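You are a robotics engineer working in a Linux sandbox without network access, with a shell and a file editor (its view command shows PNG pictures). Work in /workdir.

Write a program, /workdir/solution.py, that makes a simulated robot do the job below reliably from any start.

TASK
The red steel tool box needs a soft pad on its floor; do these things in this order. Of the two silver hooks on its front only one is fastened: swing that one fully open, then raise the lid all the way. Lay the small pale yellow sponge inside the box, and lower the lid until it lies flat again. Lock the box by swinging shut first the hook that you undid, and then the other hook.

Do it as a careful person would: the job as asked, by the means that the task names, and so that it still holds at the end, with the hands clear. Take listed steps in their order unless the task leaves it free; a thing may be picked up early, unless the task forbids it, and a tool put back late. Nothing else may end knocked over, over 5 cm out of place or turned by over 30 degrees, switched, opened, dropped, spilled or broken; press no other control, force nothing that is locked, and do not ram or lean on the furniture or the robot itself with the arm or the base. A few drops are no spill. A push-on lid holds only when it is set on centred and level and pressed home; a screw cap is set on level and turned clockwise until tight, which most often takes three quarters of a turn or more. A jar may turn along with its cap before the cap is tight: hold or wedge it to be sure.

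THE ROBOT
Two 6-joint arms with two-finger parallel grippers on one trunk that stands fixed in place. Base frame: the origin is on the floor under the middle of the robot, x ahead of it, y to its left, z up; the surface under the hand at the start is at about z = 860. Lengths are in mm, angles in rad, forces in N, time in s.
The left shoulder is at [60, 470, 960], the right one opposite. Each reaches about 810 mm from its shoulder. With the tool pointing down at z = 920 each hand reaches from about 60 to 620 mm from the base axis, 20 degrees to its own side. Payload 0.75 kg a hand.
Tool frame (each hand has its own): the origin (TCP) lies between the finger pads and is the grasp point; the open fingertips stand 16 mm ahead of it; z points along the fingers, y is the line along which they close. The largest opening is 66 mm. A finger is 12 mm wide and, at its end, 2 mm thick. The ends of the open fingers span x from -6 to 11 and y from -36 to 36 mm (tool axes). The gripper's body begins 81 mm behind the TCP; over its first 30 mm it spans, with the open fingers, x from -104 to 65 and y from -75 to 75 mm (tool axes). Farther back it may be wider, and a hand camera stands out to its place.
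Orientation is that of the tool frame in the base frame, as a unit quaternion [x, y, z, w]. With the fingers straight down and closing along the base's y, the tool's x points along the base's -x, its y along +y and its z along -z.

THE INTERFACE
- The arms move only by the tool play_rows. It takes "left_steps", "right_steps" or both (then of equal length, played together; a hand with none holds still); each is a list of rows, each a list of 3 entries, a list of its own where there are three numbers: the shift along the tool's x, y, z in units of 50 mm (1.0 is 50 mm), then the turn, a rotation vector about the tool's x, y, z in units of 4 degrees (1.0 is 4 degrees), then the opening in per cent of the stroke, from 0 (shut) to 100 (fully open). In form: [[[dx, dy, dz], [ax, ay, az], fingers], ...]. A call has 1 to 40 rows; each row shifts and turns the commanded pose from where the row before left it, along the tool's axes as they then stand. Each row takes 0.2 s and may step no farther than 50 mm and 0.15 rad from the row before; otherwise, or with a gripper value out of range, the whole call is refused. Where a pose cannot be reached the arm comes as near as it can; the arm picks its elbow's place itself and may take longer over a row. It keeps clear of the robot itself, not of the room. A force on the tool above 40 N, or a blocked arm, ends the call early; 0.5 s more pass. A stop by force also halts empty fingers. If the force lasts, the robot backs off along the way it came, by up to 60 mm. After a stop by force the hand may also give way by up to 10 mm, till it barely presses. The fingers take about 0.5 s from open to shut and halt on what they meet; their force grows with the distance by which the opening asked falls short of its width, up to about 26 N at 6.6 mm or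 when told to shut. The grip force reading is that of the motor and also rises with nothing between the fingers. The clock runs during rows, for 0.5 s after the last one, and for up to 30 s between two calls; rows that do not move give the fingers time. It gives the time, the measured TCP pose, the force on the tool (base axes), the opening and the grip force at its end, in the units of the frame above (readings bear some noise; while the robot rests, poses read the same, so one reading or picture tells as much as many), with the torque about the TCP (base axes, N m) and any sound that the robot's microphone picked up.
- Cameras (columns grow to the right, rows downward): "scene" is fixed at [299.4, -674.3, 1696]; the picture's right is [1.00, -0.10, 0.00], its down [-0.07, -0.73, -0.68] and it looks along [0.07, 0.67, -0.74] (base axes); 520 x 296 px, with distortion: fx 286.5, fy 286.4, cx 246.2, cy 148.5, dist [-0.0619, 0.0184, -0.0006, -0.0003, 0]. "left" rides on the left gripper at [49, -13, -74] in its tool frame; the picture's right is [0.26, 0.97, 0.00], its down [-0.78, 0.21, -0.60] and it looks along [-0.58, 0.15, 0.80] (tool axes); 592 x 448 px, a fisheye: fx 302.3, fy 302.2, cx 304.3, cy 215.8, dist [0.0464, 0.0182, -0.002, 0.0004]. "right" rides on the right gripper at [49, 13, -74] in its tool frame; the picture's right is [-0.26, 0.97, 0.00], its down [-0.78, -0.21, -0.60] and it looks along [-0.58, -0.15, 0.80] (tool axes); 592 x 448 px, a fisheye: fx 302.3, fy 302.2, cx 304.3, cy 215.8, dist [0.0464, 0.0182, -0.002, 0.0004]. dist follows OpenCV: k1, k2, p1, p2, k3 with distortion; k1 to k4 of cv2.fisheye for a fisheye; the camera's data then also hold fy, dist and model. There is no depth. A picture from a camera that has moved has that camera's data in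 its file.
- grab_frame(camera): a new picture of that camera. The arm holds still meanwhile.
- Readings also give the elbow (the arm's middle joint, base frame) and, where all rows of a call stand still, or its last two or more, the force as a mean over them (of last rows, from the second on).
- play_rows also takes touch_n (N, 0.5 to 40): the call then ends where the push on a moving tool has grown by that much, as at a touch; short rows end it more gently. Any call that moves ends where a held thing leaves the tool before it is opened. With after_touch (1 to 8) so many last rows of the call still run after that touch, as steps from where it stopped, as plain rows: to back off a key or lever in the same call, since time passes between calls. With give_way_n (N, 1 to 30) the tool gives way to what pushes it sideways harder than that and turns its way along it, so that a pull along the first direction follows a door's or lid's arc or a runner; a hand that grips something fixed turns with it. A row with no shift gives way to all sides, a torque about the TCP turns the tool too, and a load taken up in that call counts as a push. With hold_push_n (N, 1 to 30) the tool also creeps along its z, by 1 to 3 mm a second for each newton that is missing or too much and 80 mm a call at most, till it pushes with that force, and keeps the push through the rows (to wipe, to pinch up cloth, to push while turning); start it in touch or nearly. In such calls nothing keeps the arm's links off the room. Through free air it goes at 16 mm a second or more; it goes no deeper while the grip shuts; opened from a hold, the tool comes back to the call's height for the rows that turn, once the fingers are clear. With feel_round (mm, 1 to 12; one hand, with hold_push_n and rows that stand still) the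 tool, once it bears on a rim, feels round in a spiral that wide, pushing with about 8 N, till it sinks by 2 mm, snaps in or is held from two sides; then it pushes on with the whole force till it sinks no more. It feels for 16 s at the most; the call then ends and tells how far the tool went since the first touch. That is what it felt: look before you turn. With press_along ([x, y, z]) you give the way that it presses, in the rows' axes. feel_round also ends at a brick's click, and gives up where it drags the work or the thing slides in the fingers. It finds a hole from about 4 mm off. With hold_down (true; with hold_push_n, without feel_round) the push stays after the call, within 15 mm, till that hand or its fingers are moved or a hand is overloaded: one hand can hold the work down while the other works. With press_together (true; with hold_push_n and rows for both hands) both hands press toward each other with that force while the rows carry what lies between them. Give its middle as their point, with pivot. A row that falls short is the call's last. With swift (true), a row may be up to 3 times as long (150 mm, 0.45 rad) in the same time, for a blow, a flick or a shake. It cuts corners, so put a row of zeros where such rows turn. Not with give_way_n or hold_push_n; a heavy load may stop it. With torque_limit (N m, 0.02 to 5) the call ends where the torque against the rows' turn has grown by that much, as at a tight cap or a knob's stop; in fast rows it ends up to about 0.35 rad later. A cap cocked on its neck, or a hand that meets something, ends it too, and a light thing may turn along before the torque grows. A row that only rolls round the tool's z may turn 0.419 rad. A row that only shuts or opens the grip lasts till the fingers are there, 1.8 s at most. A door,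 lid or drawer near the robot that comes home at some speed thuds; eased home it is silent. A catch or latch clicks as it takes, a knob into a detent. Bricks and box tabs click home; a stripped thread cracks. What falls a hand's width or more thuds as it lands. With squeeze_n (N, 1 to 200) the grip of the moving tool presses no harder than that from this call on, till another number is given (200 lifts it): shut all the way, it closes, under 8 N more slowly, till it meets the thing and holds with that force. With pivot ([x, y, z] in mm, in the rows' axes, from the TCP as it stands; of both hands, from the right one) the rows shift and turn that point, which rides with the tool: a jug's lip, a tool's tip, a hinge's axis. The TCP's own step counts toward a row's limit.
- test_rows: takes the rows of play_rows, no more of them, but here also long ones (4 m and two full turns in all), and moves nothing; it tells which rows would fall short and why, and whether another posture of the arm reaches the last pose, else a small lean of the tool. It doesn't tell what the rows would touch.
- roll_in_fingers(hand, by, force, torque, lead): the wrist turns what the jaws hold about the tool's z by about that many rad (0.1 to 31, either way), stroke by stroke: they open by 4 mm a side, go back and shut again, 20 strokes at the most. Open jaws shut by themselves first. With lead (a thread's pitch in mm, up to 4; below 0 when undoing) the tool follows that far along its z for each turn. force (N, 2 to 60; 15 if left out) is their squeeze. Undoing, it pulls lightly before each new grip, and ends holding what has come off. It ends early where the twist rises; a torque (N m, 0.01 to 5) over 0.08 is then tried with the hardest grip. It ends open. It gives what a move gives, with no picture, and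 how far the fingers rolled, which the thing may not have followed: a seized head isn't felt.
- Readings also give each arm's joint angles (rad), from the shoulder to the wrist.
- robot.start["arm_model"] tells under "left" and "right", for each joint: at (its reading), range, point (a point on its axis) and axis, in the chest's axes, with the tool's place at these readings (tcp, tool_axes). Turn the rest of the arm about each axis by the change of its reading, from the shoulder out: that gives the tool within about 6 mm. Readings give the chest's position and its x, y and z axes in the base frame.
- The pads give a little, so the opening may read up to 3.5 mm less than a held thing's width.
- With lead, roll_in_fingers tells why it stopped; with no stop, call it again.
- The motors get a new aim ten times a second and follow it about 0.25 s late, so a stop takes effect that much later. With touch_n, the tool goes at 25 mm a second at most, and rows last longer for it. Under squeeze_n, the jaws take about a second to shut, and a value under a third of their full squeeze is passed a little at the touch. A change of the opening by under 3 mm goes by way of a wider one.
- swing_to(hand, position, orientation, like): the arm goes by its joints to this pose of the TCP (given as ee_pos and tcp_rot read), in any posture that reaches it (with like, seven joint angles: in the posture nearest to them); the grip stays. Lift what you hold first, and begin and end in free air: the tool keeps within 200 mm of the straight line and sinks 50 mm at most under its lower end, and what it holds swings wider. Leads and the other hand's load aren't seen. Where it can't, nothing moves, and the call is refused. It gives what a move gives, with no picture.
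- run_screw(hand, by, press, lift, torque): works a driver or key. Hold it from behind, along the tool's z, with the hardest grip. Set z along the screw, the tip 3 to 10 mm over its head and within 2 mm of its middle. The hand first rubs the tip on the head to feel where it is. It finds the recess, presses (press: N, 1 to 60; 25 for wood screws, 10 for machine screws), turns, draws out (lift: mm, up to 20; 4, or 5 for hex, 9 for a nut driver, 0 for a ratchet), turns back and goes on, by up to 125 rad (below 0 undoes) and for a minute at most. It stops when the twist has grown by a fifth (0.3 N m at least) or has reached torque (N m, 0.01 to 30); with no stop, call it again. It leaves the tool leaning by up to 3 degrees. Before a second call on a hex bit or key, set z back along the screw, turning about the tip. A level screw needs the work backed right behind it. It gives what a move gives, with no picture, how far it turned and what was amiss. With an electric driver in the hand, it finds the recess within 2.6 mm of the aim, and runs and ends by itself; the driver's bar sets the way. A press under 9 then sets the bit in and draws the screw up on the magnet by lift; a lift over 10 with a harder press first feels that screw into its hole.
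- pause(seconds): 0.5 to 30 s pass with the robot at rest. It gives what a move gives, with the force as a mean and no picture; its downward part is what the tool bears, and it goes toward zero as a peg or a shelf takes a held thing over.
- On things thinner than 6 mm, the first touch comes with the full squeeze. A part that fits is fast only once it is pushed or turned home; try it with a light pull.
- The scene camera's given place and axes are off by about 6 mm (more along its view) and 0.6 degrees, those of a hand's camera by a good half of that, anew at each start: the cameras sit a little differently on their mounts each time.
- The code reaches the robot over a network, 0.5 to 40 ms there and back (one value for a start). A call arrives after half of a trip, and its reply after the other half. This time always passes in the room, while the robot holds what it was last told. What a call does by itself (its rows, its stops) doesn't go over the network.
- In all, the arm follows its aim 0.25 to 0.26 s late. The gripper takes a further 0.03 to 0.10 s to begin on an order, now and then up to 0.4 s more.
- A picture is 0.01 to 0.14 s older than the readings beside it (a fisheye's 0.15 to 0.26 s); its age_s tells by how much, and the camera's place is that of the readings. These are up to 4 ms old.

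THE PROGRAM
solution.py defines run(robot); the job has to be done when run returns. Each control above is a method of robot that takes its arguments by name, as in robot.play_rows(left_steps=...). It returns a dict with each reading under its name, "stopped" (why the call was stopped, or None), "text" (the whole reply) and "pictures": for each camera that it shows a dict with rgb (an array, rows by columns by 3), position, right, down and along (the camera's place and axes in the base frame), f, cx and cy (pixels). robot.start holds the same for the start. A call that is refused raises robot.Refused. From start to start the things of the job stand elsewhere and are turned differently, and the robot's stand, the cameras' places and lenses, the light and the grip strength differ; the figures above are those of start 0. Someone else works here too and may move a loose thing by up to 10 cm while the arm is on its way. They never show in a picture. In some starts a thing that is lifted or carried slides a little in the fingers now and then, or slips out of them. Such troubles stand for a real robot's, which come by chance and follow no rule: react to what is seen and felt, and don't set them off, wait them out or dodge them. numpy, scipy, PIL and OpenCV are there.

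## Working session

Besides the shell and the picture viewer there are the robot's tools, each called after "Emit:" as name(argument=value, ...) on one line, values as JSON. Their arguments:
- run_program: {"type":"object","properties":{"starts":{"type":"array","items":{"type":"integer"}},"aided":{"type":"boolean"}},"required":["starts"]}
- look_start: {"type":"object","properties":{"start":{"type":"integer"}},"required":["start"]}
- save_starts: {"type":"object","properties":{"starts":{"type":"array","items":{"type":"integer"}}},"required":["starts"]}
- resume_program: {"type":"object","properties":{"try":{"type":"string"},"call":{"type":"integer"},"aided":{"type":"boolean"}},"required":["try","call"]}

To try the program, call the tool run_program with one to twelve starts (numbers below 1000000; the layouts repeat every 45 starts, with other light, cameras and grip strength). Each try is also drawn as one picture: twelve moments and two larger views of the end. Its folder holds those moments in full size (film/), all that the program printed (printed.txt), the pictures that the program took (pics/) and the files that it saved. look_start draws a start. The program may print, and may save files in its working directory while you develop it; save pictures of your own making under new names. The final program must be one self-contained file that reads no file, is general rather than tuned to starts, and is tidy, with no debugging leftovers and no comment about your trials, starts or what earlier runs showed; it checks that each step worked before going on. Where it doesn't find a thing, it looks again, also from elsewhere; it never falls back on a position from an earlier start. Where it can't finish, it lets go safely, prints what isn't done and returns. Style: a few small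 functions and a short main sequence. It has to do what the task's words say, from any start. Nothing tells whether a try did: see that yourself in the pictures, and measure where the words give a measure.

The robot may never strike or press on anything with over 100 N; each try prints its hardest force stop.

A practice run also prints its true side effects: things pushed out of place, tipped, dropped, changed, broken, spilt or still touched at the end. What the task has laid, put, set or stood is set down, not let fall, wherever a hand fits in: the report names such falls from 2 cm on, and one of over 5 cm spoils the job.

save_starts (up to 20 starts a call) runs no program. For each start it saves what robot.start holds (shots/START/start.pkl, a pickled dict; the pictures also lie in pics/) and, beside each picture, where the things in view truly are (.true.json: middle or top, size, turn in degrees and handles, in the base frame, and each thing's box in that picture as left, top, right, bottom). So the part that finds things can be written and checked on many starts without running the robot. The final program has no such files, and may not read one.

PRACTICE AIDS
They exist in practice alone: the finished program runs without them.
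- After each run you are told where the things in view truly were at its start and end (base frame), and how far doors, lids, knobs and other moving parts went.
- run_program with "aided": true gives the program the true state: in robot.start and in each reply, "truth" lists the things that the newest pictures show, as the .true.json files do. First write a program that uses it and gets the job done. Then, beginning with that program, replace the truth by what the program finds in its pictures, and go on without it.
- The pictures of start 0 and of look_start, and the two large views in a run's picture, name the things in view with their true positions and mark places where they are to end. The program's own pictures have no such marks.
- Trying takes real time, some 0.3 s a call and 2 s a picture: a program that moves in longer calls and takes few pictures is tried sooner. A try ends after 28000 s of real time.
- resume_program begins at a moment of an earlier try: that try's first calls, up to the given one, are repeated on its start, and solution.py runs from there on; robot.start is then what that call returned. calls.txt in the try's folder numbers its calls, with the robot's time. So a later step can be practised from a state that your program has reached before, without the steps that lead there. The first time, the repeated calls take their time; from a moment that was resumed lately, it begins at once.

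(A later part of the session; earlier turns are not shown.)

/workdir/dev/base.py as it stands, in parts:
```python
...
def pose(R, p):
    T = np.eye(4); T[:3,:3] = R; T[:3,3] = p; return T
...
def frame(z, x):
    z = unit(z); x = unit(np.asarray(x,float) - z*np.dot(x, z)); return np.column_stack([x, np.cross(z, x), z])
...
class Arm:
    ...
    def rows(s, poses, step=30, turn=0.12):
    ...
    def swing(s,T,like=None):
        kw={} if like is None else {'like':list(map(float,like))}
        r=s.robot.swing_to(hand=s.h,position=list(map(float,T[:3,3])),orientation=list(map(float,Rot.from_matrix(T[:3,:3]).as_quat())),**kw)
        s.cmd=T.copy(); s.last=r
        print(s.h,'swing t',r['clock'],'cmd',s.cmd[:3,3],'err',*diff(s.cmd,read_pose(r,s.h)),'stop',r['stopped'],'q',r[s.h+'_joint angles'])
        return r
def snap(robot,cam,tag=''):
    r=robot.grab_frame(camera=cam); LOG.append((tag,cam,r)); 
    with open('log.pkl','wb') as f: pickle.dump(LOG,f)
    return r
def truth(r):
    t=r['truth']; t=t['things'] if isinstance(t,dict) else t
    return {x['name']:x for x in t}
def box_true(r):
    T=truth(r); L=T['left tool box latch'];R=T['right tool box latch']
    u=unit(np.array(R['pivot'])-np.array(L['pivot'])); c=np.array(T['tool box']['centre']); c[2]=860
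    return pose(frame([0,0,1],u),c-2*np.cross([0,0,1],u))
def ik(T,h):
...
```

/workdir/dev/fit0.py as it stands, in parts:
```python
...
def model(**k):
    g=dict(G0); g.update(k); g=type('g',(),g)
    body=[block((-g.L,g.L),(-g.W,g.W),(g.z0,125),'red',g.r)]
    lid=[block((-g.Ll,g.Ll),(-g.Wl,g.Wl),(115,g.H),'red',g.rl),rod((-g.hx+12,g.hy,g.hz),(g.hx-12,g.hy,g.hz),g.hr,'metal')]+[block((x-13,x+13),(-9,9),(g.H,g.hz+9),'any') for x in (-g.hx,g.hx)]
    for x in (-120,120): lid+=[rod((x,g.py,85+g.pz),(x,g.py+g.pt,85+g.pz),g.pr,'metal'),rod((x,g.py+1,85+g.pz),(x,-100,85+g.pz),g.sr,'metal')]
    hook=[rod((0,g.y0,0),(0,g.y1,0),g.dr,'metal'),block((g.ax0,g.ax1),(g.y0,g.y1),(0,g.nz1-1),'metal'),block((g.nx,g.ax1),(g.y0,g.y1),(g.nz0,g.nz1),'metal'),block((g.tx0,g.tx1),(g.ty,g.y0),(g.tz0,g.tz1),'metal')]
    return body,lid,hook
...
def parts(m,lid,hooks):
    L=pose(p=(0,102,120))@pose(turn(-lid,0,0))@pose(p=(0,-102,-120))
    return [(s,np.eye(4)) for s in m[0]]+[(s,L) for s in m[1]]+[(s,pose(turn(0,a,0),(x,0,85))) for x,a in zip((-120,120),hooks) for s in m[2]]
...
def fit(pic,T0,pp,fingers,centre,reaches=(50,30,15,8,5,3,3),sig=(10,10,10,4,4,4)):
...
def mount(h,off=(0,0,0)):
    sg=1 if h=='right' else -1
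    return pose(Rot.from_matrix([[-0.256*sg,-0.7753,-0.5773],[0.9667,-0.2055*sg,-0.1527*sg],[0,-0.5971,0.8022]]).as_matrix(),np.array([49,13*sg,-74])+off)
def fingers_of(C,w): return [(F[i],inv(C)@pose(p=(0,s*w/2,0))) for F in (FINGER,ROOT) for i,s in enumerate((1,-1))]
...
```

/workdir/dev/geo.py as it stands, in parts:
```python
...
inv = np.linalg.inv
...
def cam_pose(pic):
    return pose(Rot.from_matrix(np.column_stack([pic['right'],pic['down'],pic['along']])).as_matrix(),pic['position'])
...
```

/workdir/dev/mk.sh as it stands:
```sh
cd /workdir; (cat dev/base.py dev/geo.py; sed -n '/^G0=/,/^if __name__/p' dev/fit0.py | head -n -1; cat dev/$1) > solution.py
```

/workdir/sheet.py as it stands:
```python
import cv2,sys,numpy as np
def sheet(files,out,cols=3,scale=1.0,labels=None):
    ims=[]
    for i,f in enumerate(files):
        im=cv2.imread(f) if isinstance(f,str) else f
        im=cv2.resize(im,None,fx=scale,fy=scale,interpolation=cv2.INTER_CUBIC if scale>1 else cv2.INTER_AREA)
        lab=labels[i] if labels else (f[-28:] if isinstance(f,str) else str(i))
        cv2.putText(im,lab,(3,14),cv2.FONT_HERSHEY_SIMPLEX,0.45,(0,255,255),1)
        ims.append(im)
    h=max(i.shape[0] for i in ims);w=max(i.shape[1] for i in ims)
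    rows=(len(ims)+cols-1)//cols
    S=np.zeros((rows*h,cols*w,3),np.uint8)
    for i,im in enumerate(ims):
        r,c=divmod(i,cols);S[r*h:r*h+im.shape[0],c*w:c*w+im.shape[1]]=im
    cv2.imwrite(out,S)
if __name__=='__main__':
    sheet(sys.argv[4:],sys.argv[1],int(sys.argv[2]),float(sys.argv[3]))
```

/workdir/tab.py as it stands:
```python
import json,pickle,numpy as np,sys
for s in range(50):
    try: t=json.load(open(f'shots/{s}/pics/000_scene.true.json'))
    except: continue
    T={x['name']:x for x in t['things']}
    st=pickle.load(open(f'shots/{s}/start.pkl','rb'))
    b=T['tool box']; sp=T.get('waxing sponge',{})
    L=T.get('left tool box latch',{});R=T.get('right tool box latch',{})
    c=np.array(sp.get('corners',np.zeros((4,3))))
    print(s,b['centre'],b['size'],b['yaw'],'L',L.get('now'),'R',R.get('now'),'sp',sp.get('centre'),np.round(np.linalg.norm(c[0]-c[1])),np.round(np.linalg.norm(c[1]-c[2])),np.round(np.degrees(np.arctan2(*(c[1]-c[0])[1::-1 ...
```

```bash
cd /workdir
cat > dev/dq.py <<'E'
import sys; sys.path.insert(0,'/workdir/dev')
from fit0 import *
from base import ik
log=pickle.load(open('runs/005_start0/log.pkl','rb'))
OFF={'left':np.array([-0.29,-1.23,-2.04]),'right':np.array([-0.98,1.88,-1.47])}
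for i,(tag,h,r) in enumerate(log):
    if h=='scene': continue
    try: B=box_true(r)
    except Exception as e: pass
    t=truth(r)
    pp=parts(model(),0,(0,60))
    pic=r['pictures'][h]; C=mount(h,OFF[h]); tool=cam_pose(pic)@inv(mount(h))
    T,f=fit(pic,inv(tool@C)@B,pp,fingers_of(C,0 if i==9 else 66),inv(C)[:3,3])
    true=B@inv(T)@inv(C); q,d=ik(tool,h); q2,_=ik(true,h)
    print(i,h[0],'q',q[[0,1,3,4,5,6]],'dq',((q2-q)[[0,1,3,4,5,6]]*1000).round(),'dp',(true[:3,3]-tool[:3,3]).round(1),'dp tool',(inv(tool)@true)[:3,3].round(1),Rot.from_matrix(tool[:3,:3].T@true[:3,:3]).as_rotvec(degrees=True).round(1),np.sqrt(np.diag(f['cov']))[:3].max().round(1))
E
python3 dev/dq.py; python3 tab.py | head -50
```

```text
0 r q [0.77 0.06 1.32 0.01 1.79 0.94] dq [ 10.  14. -28. -12.  31. -48.] dp [-1.1  0.9  3.3] dp tool [ 1.3  0.7 -3.2] [ 1.2  0.  -3.2] 0.8
1 r q [0.77 0.05 1.57 0.   1.55 0.93] dq [  0.  16. -31. -12.  36. -51.] dp [ 2.1 -1.2  3.7] dp tool [-2.3 -0.9 -3.7] [ 1.4  0.2 -2.9] 0.5
2 r q [ 0.93 -0.08  1.87 -0.26  1.25  1.17] dq [-16.  20. -33.   6.  39. -65.] dp [ 4.7 -2.3  2.6] dp tool [-5.5 -1.5 -1.2] [ 1.4  0.9 -2.6] 0.4
3 r q [ 1.1  -0.1   2.05 -0.57  1.11  1.51] dq [-11.  16. -27.   5.  36. -65.] dp [ 4.  -2.2  2.3] dp tool [-4.9 -1.5  0.2] [ 1.8  0.3 -2.7] 0.5
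4 r q [ 1.03  0.25  1.48 -0.31  1.68  1.17] dq [ -2.  -1.   4. -21.   3. -46.] dp [ 3.4 -3.7  0.9] dp tool [-3.8 -3.2  1. ] [ 0.8 -0.9 -2.4] 0.5
5 r q [ 0.62 -0.38  2.25  0.25  0.85  0.71] dq [ 13.  29. -24. -29.  22. -42.] dp [ 1.9  2.  -2.9] dp tool [-1.   0.8  3.8] [ 1.8  0.6 -4.1] 0.5
6 r q [0.62 0.15 1.52 0.28 1.74 0.8 ] dq [  3.   1.  -7. -17.   9. -47.] dp [ 0.8 -2.   1. ] dp tool [-0.7 -1.8 -1.4] [ 0.9 -0.5 -2.8] 0.7
7 r q [0.76 0.04 1.35 0.02 1.77 0.93] dq [ -3.  17.  -7.  -2.  16. -51.] dp [ 1.2 -0.8 -3.9] dp tool [-1.4 -0.6  3.9] [ 1.2  0.8 -2.7] 0.9
8 r q [0.74 0.56 0.4  0.01 2.17 0.91] dq [   1.  113. -207.  -12.  139.  -54.] dp [-0.7 -2.5 -2.2] dp tool [ 0.2 -2.6  2.2] [ 2.3  1.2 -2.7] 1.9
9 r q [ 0.55 -0.33  1.6   0.    1.87  0.72] dq [ 12.  17. -16. -11.  13. -44.] dp [1.6 2.  0.3] dp tool [-1.3  2.3 -0.3] [ 1.   0.3 -3. ] 2.4
10 l q [ 0.92  0.74  0.2  -0.01  2.21  0.76] dq [ 13. -58. 112. -28. -65.  33.] dp [-1.4 -1.2  0.3] dp tool [ 1.2 -1.4 -0.3] [-0.5 -1.4 -2. ] 0.7
11 l q [ 0.92  0.56  0.84 -0.01  1.78  0.76] dq [ 13.   8. -29. -30.  15.  37.] dp [ 0.5 -1.9  4.6] dp tool [-0.6 -1.6 -4.6] [-1.  -1.4 -1.8] 0.5
12 l q [ 1.03  0.33  1.33 -0.23  1.33  0.92] dq [  5.  10. -21. -11.  17.  26.] dp [ 0.9 -1.7  2.4] dp tool [-1.8 -1.5 -2.1] [-0.6 -0.3 -1.2] 0.5
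13 l q [ 1.13  0.24  1.6  -0.51  1.07  1.16] dq [ 10.   0.  -4. -14.   5.  29.] dp [-1.4 -2.1  2.4] dp tool [-0.3 -2.2 -2.7] [-0.1 -0.7 -0.9] 0.6
14 l q [0.79 0.1  1.71 0.38 0.92 0.51] dq [ 21.  -5.  13. -55. -27.  42.] dp [-0.8 -0.1 -3.5] dp tool [1.2 1.5 3. ] [-1.5 -1.7  0.5] 0.7
15 l q [ 1.11  0.57  0.9  -0.33  1.78  0.88] dq [  4. -18.  28. -10. -32.  38.] dp [ 0.6 -0.9  1.2] dp tool [-1.  -0.4 -1.2] [ 0.7 -1.4 -1.9] 0.5
16 l q [0.91 0.84 0.34 0.09 2.2  0.79] dq [ 12.  11. -21. -29.   3.  40.] dp [-0.  -2.3 -0.9] dp tool [-0.5 -2.3  0.6] [-0.8 -1.3 -2.6] 0.7
0 [472.0, -103.0, 922.0] [400.0, 209.0, 124.0] -100.0 L 0.0 R 60.0 sp [350.0, -370.0, 874.0] 65.0 45.0 100.0 888.0 [242.5, -159.1, 1215.6] [300.6, 469.8, 1158.0] [('steel bench block', [530.0, 470.0, 870.0]), ('wooden vee block', [515.0, 330.0, 876.0])]
1 [456.0, -96.0, 922.0] [400.0, 209.0, 124.0] 97.0 L 0.0 R 60.0 sp [350.0, -370.0, 874.0] 65.0 45.0 100.0 888.0 [289.7, -204.3, 1216.3] [300.8, 469.5, 1158.1] [('steel bench block', [530.0, 470.0, 870.0]), ('wooden vee block', [515.0, 330.0, 876.0]), ('drill chuck', [527.0, -531.0, 1058.0])]
2 [468.0, 111.0, 922.0] [400.0, 209.0, 124.0] -87.0 L 0.0 R 60.0 sp [350.0, -170.0, 874.0] 65.0 45.0 101.0 888.0 [300.4, -470.3, 1158.6] [286.8, 209.2, 1217.0] [('drill direction switch', [509.0, -429.0, 1024.0]), ('cordless drill', [514.0, -429.0, 998.0]), ('drill trigger', [517.0, -407.0, 1015.0]), ('drill chuck', [528.0, -331.0, 1058.0]), ('drill battery', [514.0, -424.0, 884.0]), ('drill battery release latch', [522.0, -368.0, 886.0]), ('ball-peen hammer', [532.0, -698.0, 873.0])]
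3 [504.0, 94.0, 922.0] [400.0, 209.0, 124.0] -73.0 L 0.0 R 60.0 sp [400.0, -220.0, 874.0] 65.0 45.0 101.0 888.0 [300.8, -470.5, 1158.3] [300.6, 469.8, 1157.9] [('drill direction switch', [559.0, -479.0, 1024.0]), ('cordless drill', [564.0, -479.0, 998.0]), ('drill trigger', [567.0, -457.0, 1015.0]), ('drill chuck', [578.0, -381.0, 1058.0]), ('drill battery', [564.0, -474.0, 884.0]), ('drill battery release latch', [572.0, -418.0, 886.0]), ('wooden vee block', [565.0, 480.0, 876.0]), ('steel bench block', [580.0, 620.0, 870.0]), ('ball-peen hammer', [582.0, -748.0, 873.0])]
4 [475.0, 133.0, 922.0] [400.0, 209.0, 124.0] -90.0 L 0.0 R 60.0 sp [350.0, -170.0, 874.0] 65.0 45.0 101.0 888.0 [300.4, -469.9, 1158.4] [271.0, 228.6, 1217.4] [('drill direction switch', [509.0, -429.0, 1024.0]), ('cordless drill', [514.0, -429.0, 998.0]), ('drill trigger', [517.0, -407.0, 1015.0]), ('drill chuck', [528.0, -331.0, 1058.0]), ('drill battery', [514.0, -424.0, 884.0]), ('drill battery release latch', [522.0, -368.0, 886.0]), ('ball-peen hammer', [532.0, -698.0, 873.0])]
5 [479.0, 104.0, 922.0] [400.0, 209.0, 124.0] -92.0 L 0.0 R 60.0 sp [350.0, -170.0, 874.0] 65.0 45.0 101.0 888.0 [300.3, -470.2, 1158.4] [285.2, 211.0, 1216.2] [('drill direction switch', [509.0, -429.0, 1024.0]), ('cordless drill', [514.0, -429.0, 998.0]), ('drill trigger', [517.0, -407.0, 1015.0]), ('drill chuck', [528.0, -331.0, 1058.0]), ('drill battery', [514.0, -424.0, 884.0]), ('drill battery release latch', [522.0, -368.0, 886.0]), ('ball-peen hammer', [532.0, -698.0, 873.0])]
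6 [486.0, 130.0, 922.0] [400.0, 209.0, 124.0] -87.0 L 0.0 R 60.0 sp [350.0, -120.0, 874.0] 65.0 45.0 101.0 888.0 [300.6, -470.2, 1158.7] [265.1, 236.2, 1217.0] [('drill direction switch', [509.0, -379.0, 1024.0]), ('cordless drill', [514.0, -379.0, 998.0]), ('drill chuck', [528.0, -281.0, 1058.0]), ('drill battery', [514.0, -374.0, 884.0]), ('ball-peen hammer', [532.0, -648.0, 873.0]), ('drill battery release latch', [522.0, -318.0, 886.0])]
7 [471.0, -53.0, 922.0] [400.0, 209.0, 124.0] 98.0 L 0.0 R 60.0 sp [350.0, -370.0, 874.0] 65.0 45.0 101.0 888.0 [300.4, -469.5, 1158.5] [300.2, 469.7, 1158.4] [('drill chuck', [528.0, -531.0, 1058.0]), ('drill trigger', [517.0, -607.0, 1015.0]), ('drill direction switch', [509.0, -629.0, 1024.0]), ('cordless drill', [514.0, -629.0, 998.0]), ('drill battery release latch', [522.0, -568.0, 886.0]), ('steel bench block', [530.0, 470.0, 870.0]), ('drill battery', [514.0, -624.0, 884.0]), ('wooden vee block', [515.0, 330.0, 876.0]), ('centre punch', [595.0, -485.0, 865.0])]
8 [468.0, 124.0, 922.0] [400.0, 209.0, 124.0] -92.0 L 0.0 R 60.0 sp [350.0, -170.0, 874.0] 65.0 45.0 101.0 888.0 [300.5, -470.5, 1158.5] [279.6, 218.5, 1216.8] [('drill direction switch', [509.0, -429.0, 1024.0]), ('cordless drill', [514.0, -429.0, 998.0]), ('drill trigger', [517.0, -407.0, 1015.0]), ('drill chuck', [528.0, -331.0, 1058.0]), ('drill battery', [514.0, -424.0, 884.0]), ('drill battery release latch', [522.0, -368.0, 886.0]), ('ball-peen hammer', [532.0, -698.0, 873.0])]
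9 [581.0, -40.0, 922.0] [400.0, 209.0, 124.0] 94.0 L 0.0 R 60.0 sp [450.0, -370.0, 874.0] 65.0 45.0 101.0 888.0 [300.7, -470.4, 1157.9] [300.5, 470.5, 1157.6] [('drill chuck', [628.0, -531.0, 1058.0]), ('drill direction switch', [609.0, -629.0, 1024.0]), ('drill trigger', [617.0, -607.0, 1015.0]), ('cordless drill', [614.0, -629.0, 998.0]), ('drill battery release latch', [622.0, -568.0, 886.0]), ('steel bench block', [630.0, 470.0, 870.0]), ('drill battery', [614.0, -624.0, 884.0]), ('wooden vee block', [615.0, 330.0, 876.0])]
10 [520.0, 58.0, 922.0] [400.0, 209.0, 124.0] 82.0 L 0.0 R 60.0 sp [400.0, -220.0, 874.0] 65.0 45.0 101.0 888.0 [300.6, -469.9, 1158.4] [300.0, 470.5, 1158.3] [('drill direction switch', [559.0, -479.0, 1024.0]), ('cordless drill', [564.0, -479.0, 998.0]), ('drill trigger', [567.0, -457.0, 1015.0]), ('drill chuck', [578.0, -381.0, 1058.0]), ('drill battery', [564.0, -474.0, 884.0]), ('drill battery release latch', [572.0, -418.0, 886.0]), ('wooden vee block', [565.0, 480.0, 876.0]), ('steel bench block', [580.0, 620.0, 870.0]), ('ball-peen hammer', [582.0, -748.0, 873.0])]
11 [521.0, -14.0, 922.0] [400.0, 209.0, 124.0] 81.0 L 0.0 R 60.0 sp [400.0, -320.0, 874.0] 65.0 45.0 101.0 888.0 [300.4, -469.9, 1157.9] [300.4, 470.5, 1157.7] [('drill chuck', [578.0, -481.0, 1058.0]), ('drill direction switch', [559.0, -579.0, 1024.0]), ('drill trigger', [567.0, -557.0, 1015.0]), ('cordless drill', [564.0, -579.0, 998.0]), ('drill battery release latch', [572.0, -518.0, 886.0]), ('drill battery', [564.0, -574.0, 884.0]), ('wooden vee block', [565.0, 380.0, 876.0]), ('steel bench block', [580.0, 520.0, 870.0])]
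12 [472.0, -86.0, 922.0] [400.0, 209.0, 124.0] -81.0 L 0.0 R 60.0 sp [350.0, -370.0, 874.0] 65.0 45.0 100.0 888.0 [282.5, -214.3, 1216.9] [300.3, 469.7, 1158.2] [('steel bench block', [530.0, 470.0, 870.0]), ('wooden vee block', [515.0, 330.0, 876.0]), ('drill chuck', [527.0, -531.0, 1058.0])]
13 [456.0, 151.0, 922.0] [400.0, 209.0, 124.0] -75.0 L 0.0 R 60.0 sp [350.0, -170.0, 874.0] 65.0 45.0 101.0 888.0 [300.5, -470.2, 1158.4] [301.1, 290.8, 1217.7] [('drill direction switch', [509.0, -429.0, 1024.0]), ('cordless drill', [514.0, -429.0, 998.0]), ('drill trigger', [517.0, -407.0, 1015.0]), ('drill chuck', [528.0, -331.0, 1058.0]), ('drill battery', [514.0, -424.0, 884.0]), ('drill battery release latch', [522.0, -368.0, 886.0]), ('ball-peen hammer', [532.0, -698.0, 873.0])]
14 [469.0, 82.0, 922.0] [400.0, 209.0, 124.0] -81.0 L 0.0 R 60.0 sp [350.0, -170.0, 874.0] 65.0 45.0 101.0 888.0 [300.4, -470.2, 1158.2] [300.2, 470.2, 1158.2] [('drill direction switch', [509.0, -429.0, 1024.0]), ('cordless drill', [514.0, -429.0, 998.0]), ('drill trigger', [517.0, -407.0, 1015.0]), ('drill chuck', [528.0, -331.0, 1058.0]), ('drill battery', [514.0, -424.0, 884.0]), ('wooden vee block', [515.0, 530.0, 876.0]), ('drill battery release latch', [522.0, -368.0, 886.0]), ('ball-peen hammer', [532.0, -698.0, 873.0]), ('steel bench block', [530.0, 670.0, 870.0])]
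15 [478.0, 83.0, 922.0] [400.0, 209.0, 124.0] 87.0 L 0.0 R 60.0 sp [350.0, -170.0, 874.0] 65.0 45.0 101.0 888.0 [300.0, -469.8, 1158.2] [291.4, 201.8, 1216.3] [('drill direction switch', [509.0, -429.0, 1024.0]), ('cordless drill', [514.0, -429.0, 998.0]), ('drill trigger', [517.0, -407.0, 1015.0]), ('drill chuck', [528.0, -331.0, 1058.0]), ('drill battery', [514.0, -424.0, 884.0]), ('drill battery release latch', [522.0, -368.0, 886.0]), ('ball-peen hammer', [532.0, -698.0, 873.0])]
16 [483.0, -92.0, 922.0] [400.0, 209.0, 124.0] 95.0 L 0.0 R 60.0 sp [350.0, -370.0, 874.0] 65.0 45.0 101.0 888.0 [300.6, -470.2, 1158.1] [300.4, 470.1, 1158.0] [('drill chuck', [528.0, -531.0, 1058.0]), ('drill trigger', [517.0, -607.0, 1015.0]), ('drill direction switch', [509.0, -629.0, 1024.0]), ('cordless drill', [514.0, -629.0, 998.0]), ('drill battery release latch', [522.0, -568.0, 886.0]), ('steel bench block', [530.0, 470.0, 870.0]), ('drill battery', [514.0, -624.0, 884.0]), ('wooden vee block', [515.0, 330.0, 876.0]), ('centre punch', [595.0, -485.0, 865.0])]
17 [514.0, -58.0, 922.0] [400.0, 209.0, 124.0] 98.0 L 0.0 R 60.0 sp [400.0, -320.0, 874.0] 65.0 45.0 101.0 888.0 [300.1, -469.9, 1157.8] [300.4, 470.0, 1158.0] [('drill chuck', [578.0, -481.0, 1058.0]), ('drill direction switch', [559.0, -579.0, 1024.0]), ('drill trigger', [567.0, -557.0, 1015.0]), ('cordless drill', [564.0, -579.0, 998.0]), ('drill battery release latch', [572.0, -518.0, 886.0]), ('drill battery', [564.0, -574.0, 884.0]), ('wooden vee block', [565.0, 380.0, 876.0]), ('steel bench block', [580.0, 520.0, 870.0])]
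18 [460.0, 59.0, 922.0] [400.0, 209.0, 124.0] -85.0 L 0.0 R 60.0 sp [350.0, -270.0, 874.0] 65.0 45.0 101.0 888.0 [300.6, -470.3, 1158.1] [300.5, 469.9, 1157.7] [('drill chuck', [528.0, -431.0, 1058.0]), ('drill direction switch', [509.0, -529.0, 1024.0]), ('drill trigger', [517.0, -507.0, 1015.0]), ('cordless drill', [514.0, -529.0, 998.0]), ('drill battery release latch', [522.0, -468.0, 886.0]), ('drill battery', [514.0, -524.0, 884.0]), ('wooden vee block', [515.0, 430.0, 876.0]), ('steel bench block', [530.0, 570.0, 870.0]), ('centre punch', [595.0, -385.0, 865.0]), ('ball-peen hammer', [532.0, -798.0, 873.0])]
19 [490.0, -104.0, 922.0] [400.0, 209.0, 124.0] -90.0 L 0.0 R 60.0 sp [350.0, -270.0, 874.0] 65.0 45.0 101.0 888.0 [300.7, -470.0, 1157.8] [300.6, 470.3, 1158.1] [('drill chuck', [528.0, -431.0, 1058.0]), ('drill direction switch', [509.0, -529.0, 1024.0]), ('drill trigger', [517.0, -507.0, 1015.0]), ('cordless drill', [514.0, -529.0, 998.0]), ('drill battery release latch', [522.0, -468.0, 886.0]), ('drill battery', [514.0, -524.0, 884.0]), ('wooden vee block', [515.0, 430.0, 876.0]), ('steel bench block', [530.0, 570.0, 870.0]), ('centre punch', [595.0, -385.0, 865.0]), ('ball-peen hammer', [532.0, -798.0, 873.0])]
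20 [481.0, -95.0, 922.0] [400.0, 209.0, 124.0] -96.0 L 0.0 R 60.0 sp [350.0, -370.0, 874.0] 65.0 45.0 100.0 888.0 [277.1, -220.4, 1217.2] [300.4, 470.2, 1157.4] [('steel bench block', [530.0, 470.0, 870.0]), ('wooden vee block', [515.0, 330.0, 876.0]), ('drill chuck', [527.0, -531.0, 1058.0])]
21 [450.0, 96.0, 922.0] [400.0, 209.0, 124.0] -77.0 L 0.0 R 60.0 sp [350.0, -170.0, 874.0] 65.0 45.0 101.0 888.0 [300.4, -469.9, 1158.0] [300.2, 470.4, 1158.0] [('drill direction switch', [509.0, -429.0, 1024.0]), ('cordless drill', [514.0, -429.0, 998.0]), ('drill trigger', [517.0, -407.0, 1015.0]), ('drill chuck', [528.0, -331.0, 1058.0]), ('drill battery', [514.0, -424.0, 884.0]), ('wooden vee block', [515.0, 530.0, 876.0]), ('drill battery release latch', [522.0, -368.0, 886.0]), ('ball-peen hammer', [532.0, -698.0, 873.0]), ('steel bench block', [530.0, 670.0, 870.0])]
22 [530.0, 16.0, 922.0] [400.0, 209.0, 124.0] 84.0 L 0.0 R 60.0 sp [400.0, -320.0, 874.0] 65.0 45.0 101.0 888.0 [300.3, -469.9, 1158.4] [300.5, 469.5, 1158.2] [('drill chuck', [578.0, -481.0, 1058.0]), ('drill direction switch', [559.0, -579.0, 1024.0]), ('drill trigger', [567.0, -557.0, 1015.0]), ('cordless drill', [564.0, -579.0, 998.0]), ('drill battery release latch', [572.0, -518.0, 886.0]), ('drill battery', [564.0, -574.0, 884.0]), ('wooden vee block', [565.0, 380.0, 876.0]), ('steel bench block', [580.0, 520.0, 870.0])]
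23 [477.0, 120.0, 922.0] [400.0, 209.0, 124.0] 99.0 L 0.0 R 60.0 sp [350.0, -170.0, 874.0] 65.0 45.0 101.0 888.0 [300.7, -469.9, 1157.8] [307.0, 284.5, 1216.9] [('drill direction switch', [509.0, -429.0, 1024.0]), ('cordless drill', [514.0, -429.0, 998.0]), ('drill trigger', [517.0, -407.0, 1015.0]), ('drill chuck', [528.0, -331.0, 1058.0]), ('drill battery', [514.0, -424.0, 884.0]), ('drill battery release latch', [522.0, -368.0, 886.0]), ('ball-peen hammer', [532.0, -698.0, 873.0])]
24 [538.0, -54.0, 922.0] [400.0, 209.0, 124.0] 93.0 L 0.0 R 60.0 sp [400.0, -320.0, 874.0] 65.0 45.0 101.0 888.0 [300.6, -470.1, 1158.2] [300.5, 469.7, 1158.1] [('drill chuck', [578.0, -481.0, 1058.0]), ('drill direction switch', [559.0, -579.0, 1024.0]), ('drill trigger', [567.0, -557.0, 1015.0]), ('cordless drill', [564.0, -579.0, 998.0]), ('drill battery release latch', [572.0, -518.0, 886.0]), ('drill battery', [564.0, -574.0, 884.0]), ('wooden vee block', [565.0, 380.0, 876.0]), ('steel bench block', [580.0, 520.0, 870.0])]
25 [470.0, 162.0, 922.0] [400.0, 209.0, 124.0] 96.0 L 0.0 R 60.0 sp [350.0, -120.0, 874.0] 65.0 45.0 101.0 888.0 [300.6, -470.0, 1158.3] [277.9, 220.6, 1217.0] [('cordless drill', [514.0, -379.0, 998.0]), ('drill chuck', [528.0, -281.0, 1058.0]), ('drill battery', [514.0, -374.0, 884.0]), ('ball-peen hammer', [532.0, -648.0, 873.0]), ('drill battery release latch', [522.0, -318.0, 886.0])]
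26 [456.0, 14.0, 922.0] [400.0, 209.0, 124.0] 84.0 L 0.0 R 60.0 sp [350.0, -270.0, 874.0] 65.0 45.0 101.0 888.0 [300.3, -470.3, 1158.3] [300.4, 469.8, 1158.1] [('drill chuck', [528.0, -431.0, 1058.0]), ('drill direction switch', [509.0, -529.0, 1024.0]), ('drill trigger', [517.0, -507.0, 1015.0]), ('cordless drill', [514.0, -529.0, 998.0]), ('drill battery release latch', [522.0, -468.0, 886.0]), ('drill battery', [514.0, -524.0, 884.0]), ('wooden vee block', [515.0, 430.0, 876.0]), ('steel bench block', [530.0, 570.0, 870.0]), ('centre punch', [595.0, -385.0, 865.0]), ('ball-peen hammer', [532.0, -798.0, 873.0])]
27 [449.0, -80.0, 922.0] [400.0, 209.0, 124.0] -97.0 L 0.0 R 60.0 sp [350.0, -370.0, 874.0] 65.0 45.0 100.0 888.0 [295.1, -196.8, 1216.1] [300.6, 470.0, 1157.6] [('steel bench block', [530.0, 470.0, 870.0]), ('wooden vee block', [515.0, 330.0, 876.0]), ('drill chuck', [527.0, -531.0, 1058.0])]
28 [480.0, 85.0, 922.0] [400.0, 209.0, 124.0] -89.0 L 0.0 R 60.0 sp [350.0, -170.0, 874.0] 65.0 45.0 101.0 888.0 [300.5, -470.1, 1158.1] [294.9, 197.1, 1215.7] [('drill direction switch', [509.0, -429.0, 1024.0]), ('cordless drill', [514.0, -429.0, 998.0]), ('drill trigger', [517.0, -407.0, 1015.0]), ('drill chuck', [528.0, -331.0, 1058.0]), ('drill battery', [514.0, -424.0, 884.0]), ('drill battery release latch', [522.0, -368.0, 886.0]), ('ball-peen hammer', [532.0, -698.0, 873.0])]
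29 [521.0, 134.0, 922.0] [400.0, 209.0, 124.0] -84.0 L 0.0 R 60.0 sp [400.0, -120.0, 874.0] 65.0 45.0 101.0 888.0 [300.1, -470.1, 1158.5] [271.1, 228.1, 1216.7] [('drill direction switch', [559.0, -379.0, 1024.0]), ('cordless drill', [564.0, -379.0, 998.0]), ('drill trigger', [567.0, -357.0, 1015.0]), ('drill chuck', [578.0, -281.0, 1058.0]), ('drill battery', [564.0, -374.0, 884.0]), ('ball-peen hammer', [582.0, -648.0, 873.0])]
30 [446.0, 124.0, 922.0] [400.0, 209.0, 124.0] 85.0 L 0.0 R 60.0 sp [350.0, -170.0, 874.0] 65.0 45.0 101.0 888.0 [300.8, -469.9, 1158.0] [280.7, 216.7, 1217.0] [('drill direction switch', [509.0, -429.0, 1024.0]), ('cordless drill', [514.0, -429.0, 998.0]), ('drill trigger', [517.0, -407.0, 1015.0]), ('drill chuck', [528.0, -331.0, 1058.0]), ('drill battery', [514.0, -424.0, 884.0]), ('ball-peen hammer', [532.0, -698.0, 873.0])]
31 [506.0, 68.0, 922.0] [400.0, 209.0, 124.0] -79.0 L 0.0 R 60.0 sp [400.0, -220.0, 874.0] 65.0 45.0 101.0 888.0 [300.5, -469.7, 1158.0] [300.2, 470.0, 1158.4] [('drill direction switch', [559.0, -479.0, 1024.0]), ('cordless drill', [564.0, -479.0, 998.0]), ('drill trigger', [567.0, -457.0, 1015.0]), ('drill chuck', [578.0, -381.0, 1058.0]), ('drill battery', [564.0, -474.0, 884.0]), ('drill battery release latch', [572.0, -418.0, 886.0]), ('wooden vee block', [565.0, 480.0, 876.0]), ('steel bench block', [580.0, 620.0, 870.0]), ('ball-peen hammer', [582.0, -748.0, 873.0])]
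32 [453.0, 122.0, 922.0] [400.0, 209.0, 124.0] -74.0 L 0.0 R 60.0 sp [350.0, -170.0, 874.0] 65.0 45.0 101.0 888.0 [300.5, -469.9, 1158.4] [276.4, 222.3, 1216.8] [('drill direction switch', [509.0, -429.0, 1024.0]), ('cordless drill', [514.0, -429.0, 998.0]), ('drill trigger', [517.0, -407.0, 1015.0]), ('drill chuck', [528.0, -331.0, 1058.0]), ('drill battery', [514.0, -424.0, 884.0]), ('ball-peen hammer', [532.0, -698.0, 873.0])]
33 [502.0, 95.0, 922.0] [400.0, 209.0, 124.0] -89.0 L 0.0 R 60.0 sp [350.0, -170.0, 874.0] 65.0 45.0 101.0 888.0 [300.4, -470.3, 1159.0] [283.4, 213.3, 1217.3] [('drill direction switch', [509.0, -429.0, 1024.0]), ('cordless drill', [514.0, -429.0, 998.0]), ('drill trigger', [517.0, -407.0, 1015.0]), ('drill chuck', [528.0, -331.0, 1058.0]), ('drill battery', [514.0, -424.0, 884.0]), ('drill battery release latch', [522.0, -368.0, 886.0]), ('ball-peen hammer', [532.0, -698.0, 873.0])]
34 [552.0, -9.0, 922.0] [400.0, 209.0, 124.0] 82.0 L 0.0 R 60.0 sp [450.0, -270.0, 874.0] 65.0 45.0 101.0 888.0 [300.5, -470.0, 1158.3] [300.6, 470.2, 1157.6] [('drill direction switch', [609.0, -529.0, 1024.0]), ('drill chuck', [628.0, -431.0, 1058.0]), ('drill trigger', [617.0, -507.0, 1015.0]), ('cordless drill', [614.0, -529.0, 998.0]), ('drill battery', [614.0, -524.0, 884.0]), ('drill battery release latch', [622.0, -468.0, 886.0]), ('wooden vee block', [615.0, 430.0, 876.0]), ('steel bench block', [630.0, 570.0, 870.0])]
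35 [478.0, 76.0, 922.0] [400.0, 209.0, 124.0] -89.0 L 0.0 R 60.0 sp [350.0, -270.0, 874.0] 65.0 45.0 101.0 888.0 [300.4, -469.6, 1158.4] [300.6, 470.5, 1158.1] [('drill chuck', [528.0, -431.0, 1058.0]), ('drill direction switch', [509.0, -529.0, 1024.0]), ('drill trigger', [517.0, -507.0, 1015.0]), ('cordless drill', [514.0, -529.0, 998.0]), ('drill battery release latch', [522.0, -468.0, 886.0]), ('drill battery', [514.0, -524.0, 884.0]), ('wooden vee block', [515.0, 430.0, 876.0]), ('steel bench block', [530.0, 570.0, 870.0]), ('centre punch', [595.0, -385.0, 865.0]), ('ball-peen hammer', [532.0, -798.0, 873.0])]
36 [484.0, 37.0, 922.0] [400.0, 209.0, 124.0] 83.0 L 0.0 R 60.0 sp [350.0, -220.0, 874.0] 65.0 45.0 101.0 888.0 [300.4, -470.3, 1158.4] [243.3, 158.6, 1215.7] [('drill direction switch', [509.0, -479.0, 1024.0]), ('cordless drill', [514.0, -479.0, 998.0]), ('drill trigger', [517.0, -457.0, 1015.0]), ('drill chuck', [528.0, -381.0, 1058.0]), ('drill battery', [514.0, -474.0, 884.0]), ('drill battery release latch', [522.0, -418.0, 886.0]), ('ball-peen hammer', [532.0, -748.0, 873.0]), ('centre punch', [595.0, -335.0, 865.0])]
37 [468.0, 116.0, 922.0] [400.0, 209.0, 124.0] -102.0 L 0.0 R 60.0 sp [350.0, -170.0, 874.0] 65.0 45.0 101.0 888.0 [300.4, -469.5, 1158.9] [300.6, 469.9, 1157.6] [('drill direction switch', [509.0, -429.0, 1024.0]), ('cordless drill', [514.0, -429.0, 998.0]), ('drill trigger', [517.0, -407.0, 1015.0]), ('drill chuck', [528.0, -331.0, 1058.0]), ('drill battery', [514.0, -424.0, 884.0]), ('wooden vee block', [515.0, 530.0, 876.0]), ('drill battery release latch', [522.0, -368.0, 886.0]), ('ball-peen hammer', [532.0, -698.0, 873.0]), ('steel bench block', [530.0, 670.0, 870.0])]
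38 [482.0, 107.0, 922.0] [400.0, 209.0, 124.0] -91.0 L 0.0 R 60.0 sp [350.0, -170.0, 874.0] 65.0 45.0 101.0 888.0 [300.5, -470.4, 1158.4] [292.1, 201.5, 1216.9] [('drill direction switch', [509.0, -429.0, 1024.0]), ('cordless drill', [514.0, -429.0, 998.0]), ('drill trigger', [517.0, -407.0, 1015.0]), ('drill chuck', [528.0, -331.0, 1058.0]), ('drill battery', [514.0, -424.0, 884.0]), ('ball-peen hammer', [532.0, -698.0, 873.0])]
39 [488.0, 116.0, 922.0] [400.0, 209.0, 124.0] -90.0 L 0.0 R 60.0 sp [350.0, -70.0, 874.0] 65.0 45.0 101.0 888.0 [300.7, -469.9, 1158.7] [270.0, 229.2, 1217.5] [('cordless drill', [514.0, -329.0, 998.0]), ('drill chuck', [528.0, -231.0, 1058.0]), ('ball-peen hammer', [532.0, -598.0, 873.0]), ('drill battery', [514.0, -324.0, 884.0]), ('drill battery release latch', [522.0, -268.0, 886.0]), ('soapstone stick', [620.0, -540.0, 862.0])]
40 [460.0, 128.0, 922.0] [400.0, 209.0, 124.0] 91.0 L 0.0 R 60.0 sp [350.0, -120.0, 874.0] 65.0 45.0 101.0 888.0 [300.5, -469.9, 1159.0] [295.3, 196.6, 1215.6] [('drill direction switch', [509.0, -379.0, 1024.0]), ('cordless drill', [514.0, -379.0, 998.0]), ('drill trigger', [517.0, -357.0, 1015.0]), ('drill chuck', [528.0, -281.0, 1058.0]), ('drill battery', [514.0, -374.0, 884.0]), ('ball-peen hammer', [532.0, -648.0, 873.0]), ('drill battery release latch', [522.0, -318.0, 886.0])]
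41 [524.0, -10.0, 922.0] [400.0, 209.0, 124.0] 89.0 L 0.0 R 60.0 sp [400.0, -320.0, 874.0] 65.0 45.0 101.0 888.0 [300.6, -470.5, 1157.9] [300.7, 470.3, 1158.2] [('drill chuck', [578.0, -481.0, 1058.0]), ('drill direction switch', [559.0, -579.0, 1024.0]), ('drill trigger', [567.0, -557.0, 1015.0]), ('cordless drill', [564.0, -579.0, 998.0]), ('drill battery release latch', [572.0, -518.0, 886.0]), ('drill battery', [564.0, -574.0, 884.0]), ('wooden vee block', [565.0, 380.0, 876.0]), ('steel bench block', [580.0, 520.0, 870.0])]
42 [472.0, 131.0, 922.0] [400.0, 209.0, 124.0] -89.0 L 0.0 R 60.0 sp [350.0, -120.0, 874.0] 65.0 45.0 101.0 888.0 [300.5, -470.0, 1158.2] [278.5, 219.1, 1216.7] [('drill direction switch', [509.0, -379.0, 1024.0]), ('cordless drill', [514.0, -379.0, 998.0]), ('drill trigger', [517.0, -357.0, 1015.0]), ('drill chuck', [528.0, -281.0, 1058.0]), ('drill battery', [514.0, -374.0, 884.0]), ('ball-peen hammer', [532.0, -648.0, 873.0]), ('drill battery release latch', [522.0, -318.0, 886.0])]
43 [446.0, -59.0, 922.0] [400.0, 209.0, 124.0] 110.0 L 0.0 R 60.0 sp [350.0, -370.0, 874.0] 65.0 45.0 101.0 888.0 [300.5, -470.0, 1158.5] [300.5, 470.0, 1157.9] [('drill chuck', [528.0, -531.0, 1058.0]), ('drill trigger', [517.0, -607.0, 1015.0]), ('drill direction switch', [509.0, -629.0, 1024.0]), ('cordless drill', [514.0, -629.0, 998.0]), ('drill battery release latch', [522.0, -568.0, 886.0]), ('steel bench block', [530.0, 470.0, 870.0]), ('drill battery', [514.0, -624.0, 884.0]), ('wooden vee block', [515.0, 330.0, 876.0]), ('centre punch', [595.0, -485.0, 865.0])]
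44 [493.0, 100.0, 922.0] [400.0, 209.0, 124.0] -90.0 L 0.0 R 60.0 sp [350.0, -170.0, 874.0] 65.0 45.0 101.0 888.0 [300.8, -470.1, 1158.4] [293.1, 199.2, 1216.9] [('drill direction switch', [509.0, -429.0, 1024.0]), ('cordless drill', [514.0, -429.0, 998.0]), ('drill trigger', [517.0, -407.0, 1015.0]), ('drill chuck', [528.0, -331.0, 1058.0]), ('drill battery', [514.0, -424.0, 884.0]), ('drill battery release latch', [522.0, -368.0, 886.0]), ('ball-peen hammer', [532.0, -698.0, 873.0])]
45 [472.0, -103.0, 922.0] [400.0, 209.0, 124.0] -100.0 L 0.0 R 60.0 sp [350.0, -370.0, 874.0] 65.0 45.0 100.0 888.0 [302.6, -288.8, 1217.5] [300.1, 469.6, 1157.9] [('drill chuck', [527.0, -531.0, 1058.0]), ('steel bench block', [530.0, 470.0, 870.0]), ('wooden vee block', [515.0, 330.0, 876.0]), ('drill trigger', [517.0, -607.0, 1015.0]), ('drill direction switch', [509.0, -629.0, 1024.0])]
46 [456.0, -96.0, 922.0] [400.0, 209.0, 124.0] 97.0 L 0.0 R 60.0 sp [350.0, -370.0, 874.0] 65.0 45.0 101.0 888.0 [300.6, -470.5, 1158.0] [300.6, 469.7, 1158.0] [('drill chuck', [528.0, -531.0, 1058.0]), ('drill trigger', [517.0, -607.0, 1015.0]), ('drill direction switch', [509.0, -629.0, 1024.0]), ('cordless drill', [514.0, -629.0, 998.0]), ('drill battery release latch', [522.0, -568.0, 886.0]), ('steel bench block', [530.0, 470.0, 870.0]), ('drill battery', [514.0, -624.0, 884.0]), ('wooden vee block', [515.0, 330.0, 876.0]), ('centre punch', [595.0, -485.0, 865.0])]
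47 [468.0, 111.0, 922.0] [400.0, 209.0, 124.0] -87.0 L 0.0 R 60.0 sp [350.0, -170.0, 874.0] 65.0 45.0 101.0 888.0 [300.6, -470.5, 1158.5] [300.7, 470.5, 1158.4] [('drill direction switch', [509.0, -429.0, 1024.0]), ('cordless drill', [514.0, -429.0, 998.0]), ('drill trigger', [517.0, -407.0, 1015.0]), ('drill chuck', [528.0, -331.0, 1058.0]), ('drill battery', [514.0, -424.0, 884.0]), ('wooden vee block', [515.0, 530.0, 876.0]), ('drill battery release latch', [522.0, -368.0, 886.0]), ('ball-peen hammer', [532.0, -698.0, 873.0]), ('steel bench block', [530.0, 670.0, 870.0])]
48 [504.0, 94.0, 922.0] [400.0, 209.0, 124.0] -73.0 L 0.0 R 60.0 sp [400.0, -220.0, 874.0] 65.0 45.0 101.0 888.0 [300.7, -470.5, 1158.3] [300.4, 469.8, 1157.7] [('drill direction switch', [559.0, -479.0, 1024.0]), ('cordless drill', [564.0, -479.0, 998.0]), ('drill trigger', [567.0, -457.0, 1015.0]), ('drill chuck', [578.0, -381.0, 1058.0]), ('drill battery', [564.0, -474.0, 884.0]), ('drill battery release latch', [572.0, -418.0, 886.0]), ('wooden vee block', [565.0, 480.0, 876.0]), ('steel bench block', [580.0, 620.0, 870.0]), ('ball-peen hammer', [582.0, -748.0, 873.0])]
49 [475.0, 133.0, 922.0] [400.0, 209.0, 124.0] -90.0 L 0.0 R 60.0 sp [350.0, -170.0, 874.0] 65.0 45.0 101.0 888.0 [300.5, -470.1, 1158.6] [300.2, 470.5, 1157.6] [('drill direction switch', [509.0, -429.0, 1024.0]), ('cordless drill', [514.0, -429.0, 998.0]), ('drill trigger', [517.0, -407.0, 1015.0]), ('drill chuck', [528.0, -331.0, 1058.0]), ('drill battery', [514.0, -424.0, 884.0]), ('wooden vee block', [515.0, 530.0, 876.0]), ('drill battery release latch', [522.0, -368.0, 886.0]), ('ball-peen hammer', [532.0, -698.0, 873.0]), ('steel bench block', [530.0, 670.0, 870.0])]
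```

```bash
cd /workdir
python3 sheet.py /tmp/a.png 3 0.75 shots/{9,13,19,24,31,43}/pics/000_left.png shots/{9,13,19}/pics/000_right.png
python3 - <<'E'
import pickle
st=pickle.load(open('/workdir/shots/0/start.pkl','rb'))
print([ (j['range']) for j in st['arm_model']['right']['joints']] if 'joints' in st['arm_model']['right'] else st['arm_model']['right'])
E
cat > dev/e5.py <<'E'
def run(robot):
    L=Arm(robot,'left'); R=Arm(robot,'right')
    L.swing(pose(frame([0,-1,-0.3],[0,0,-1]),[250,120,1230]))
    R.swing(pose(frame([0,1,-0.5],[0,0,-1]),[250,-120,1230]))
    snap(robot,'right')
    L.swing(pose(frame([0,0,-1],[-1,0,0]),[230,130,1150]))
    snap(robot,'right')
    L.swing(pose(frame([0,0,-1],[0,1,0]),[230,130,1150]))
    snap(robot,'right')
    R.swing(pose(frame([0,0,-1],[-1,0,0]),[300,-470,1160]))
    L.swing(pose(frame([0,0,-1],[1,0,0]),[250,230,1160]))
    snap(robot,'left')
    for y in (250,100,0):
      for x in (160,100):
        T=pose(frame([1,0,-0.6],[0,-1,0]),[x,y,1058])
        r=robot.test_rows(left_steps=L.rows([T],200,0.6)); print(x,y,r['text'][:300])
E
bash dev/mk.sh e5.py
```

```text
{'at': [1.03987, 0.19565, 0.0, 0.76114, -0.00017, 2.19109, 1.03899], 'range': [[-3.05433, 3.05433], [-1.81514, 1.22173], [0.0, 0.0], [0.03491, 3.10669], [-3.05433, 3.05433], [-1.8326, 2.19911], [-3.05433, 3.05433]], 'point': [[60.0, -470.0, -48.0], [60.0, -470.0, 0.0], [60.0, -470.0, 0.0], [119.1, -369.3, 282.7], [201.9, -228.3, 397.9], [243.2, -157.8, 455.5], [242.9, -158.4, 350.8]], 'axis': [[0.0, 0.0, 1.0], [-0.8624, 0.5063, 0.0], [0.0, 0.0, 0.0], [-0.8624, 0.5063, 0.0], [0.4138, 0.7049, 0.5761], [-0.8624, 0.5063, -0.0001], [-0.0032, -0.0056, -1.0]], 'slides': [False, False, False, False, False, False, False], 'tcp': [242.7, -159.0, 255.8], 'tool_axes': [[-1.0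, -0.0001, 0.0024], [-0.0001, 1.0, -0.0056], [-0.0024, -0.0056, -1.0]]}
```

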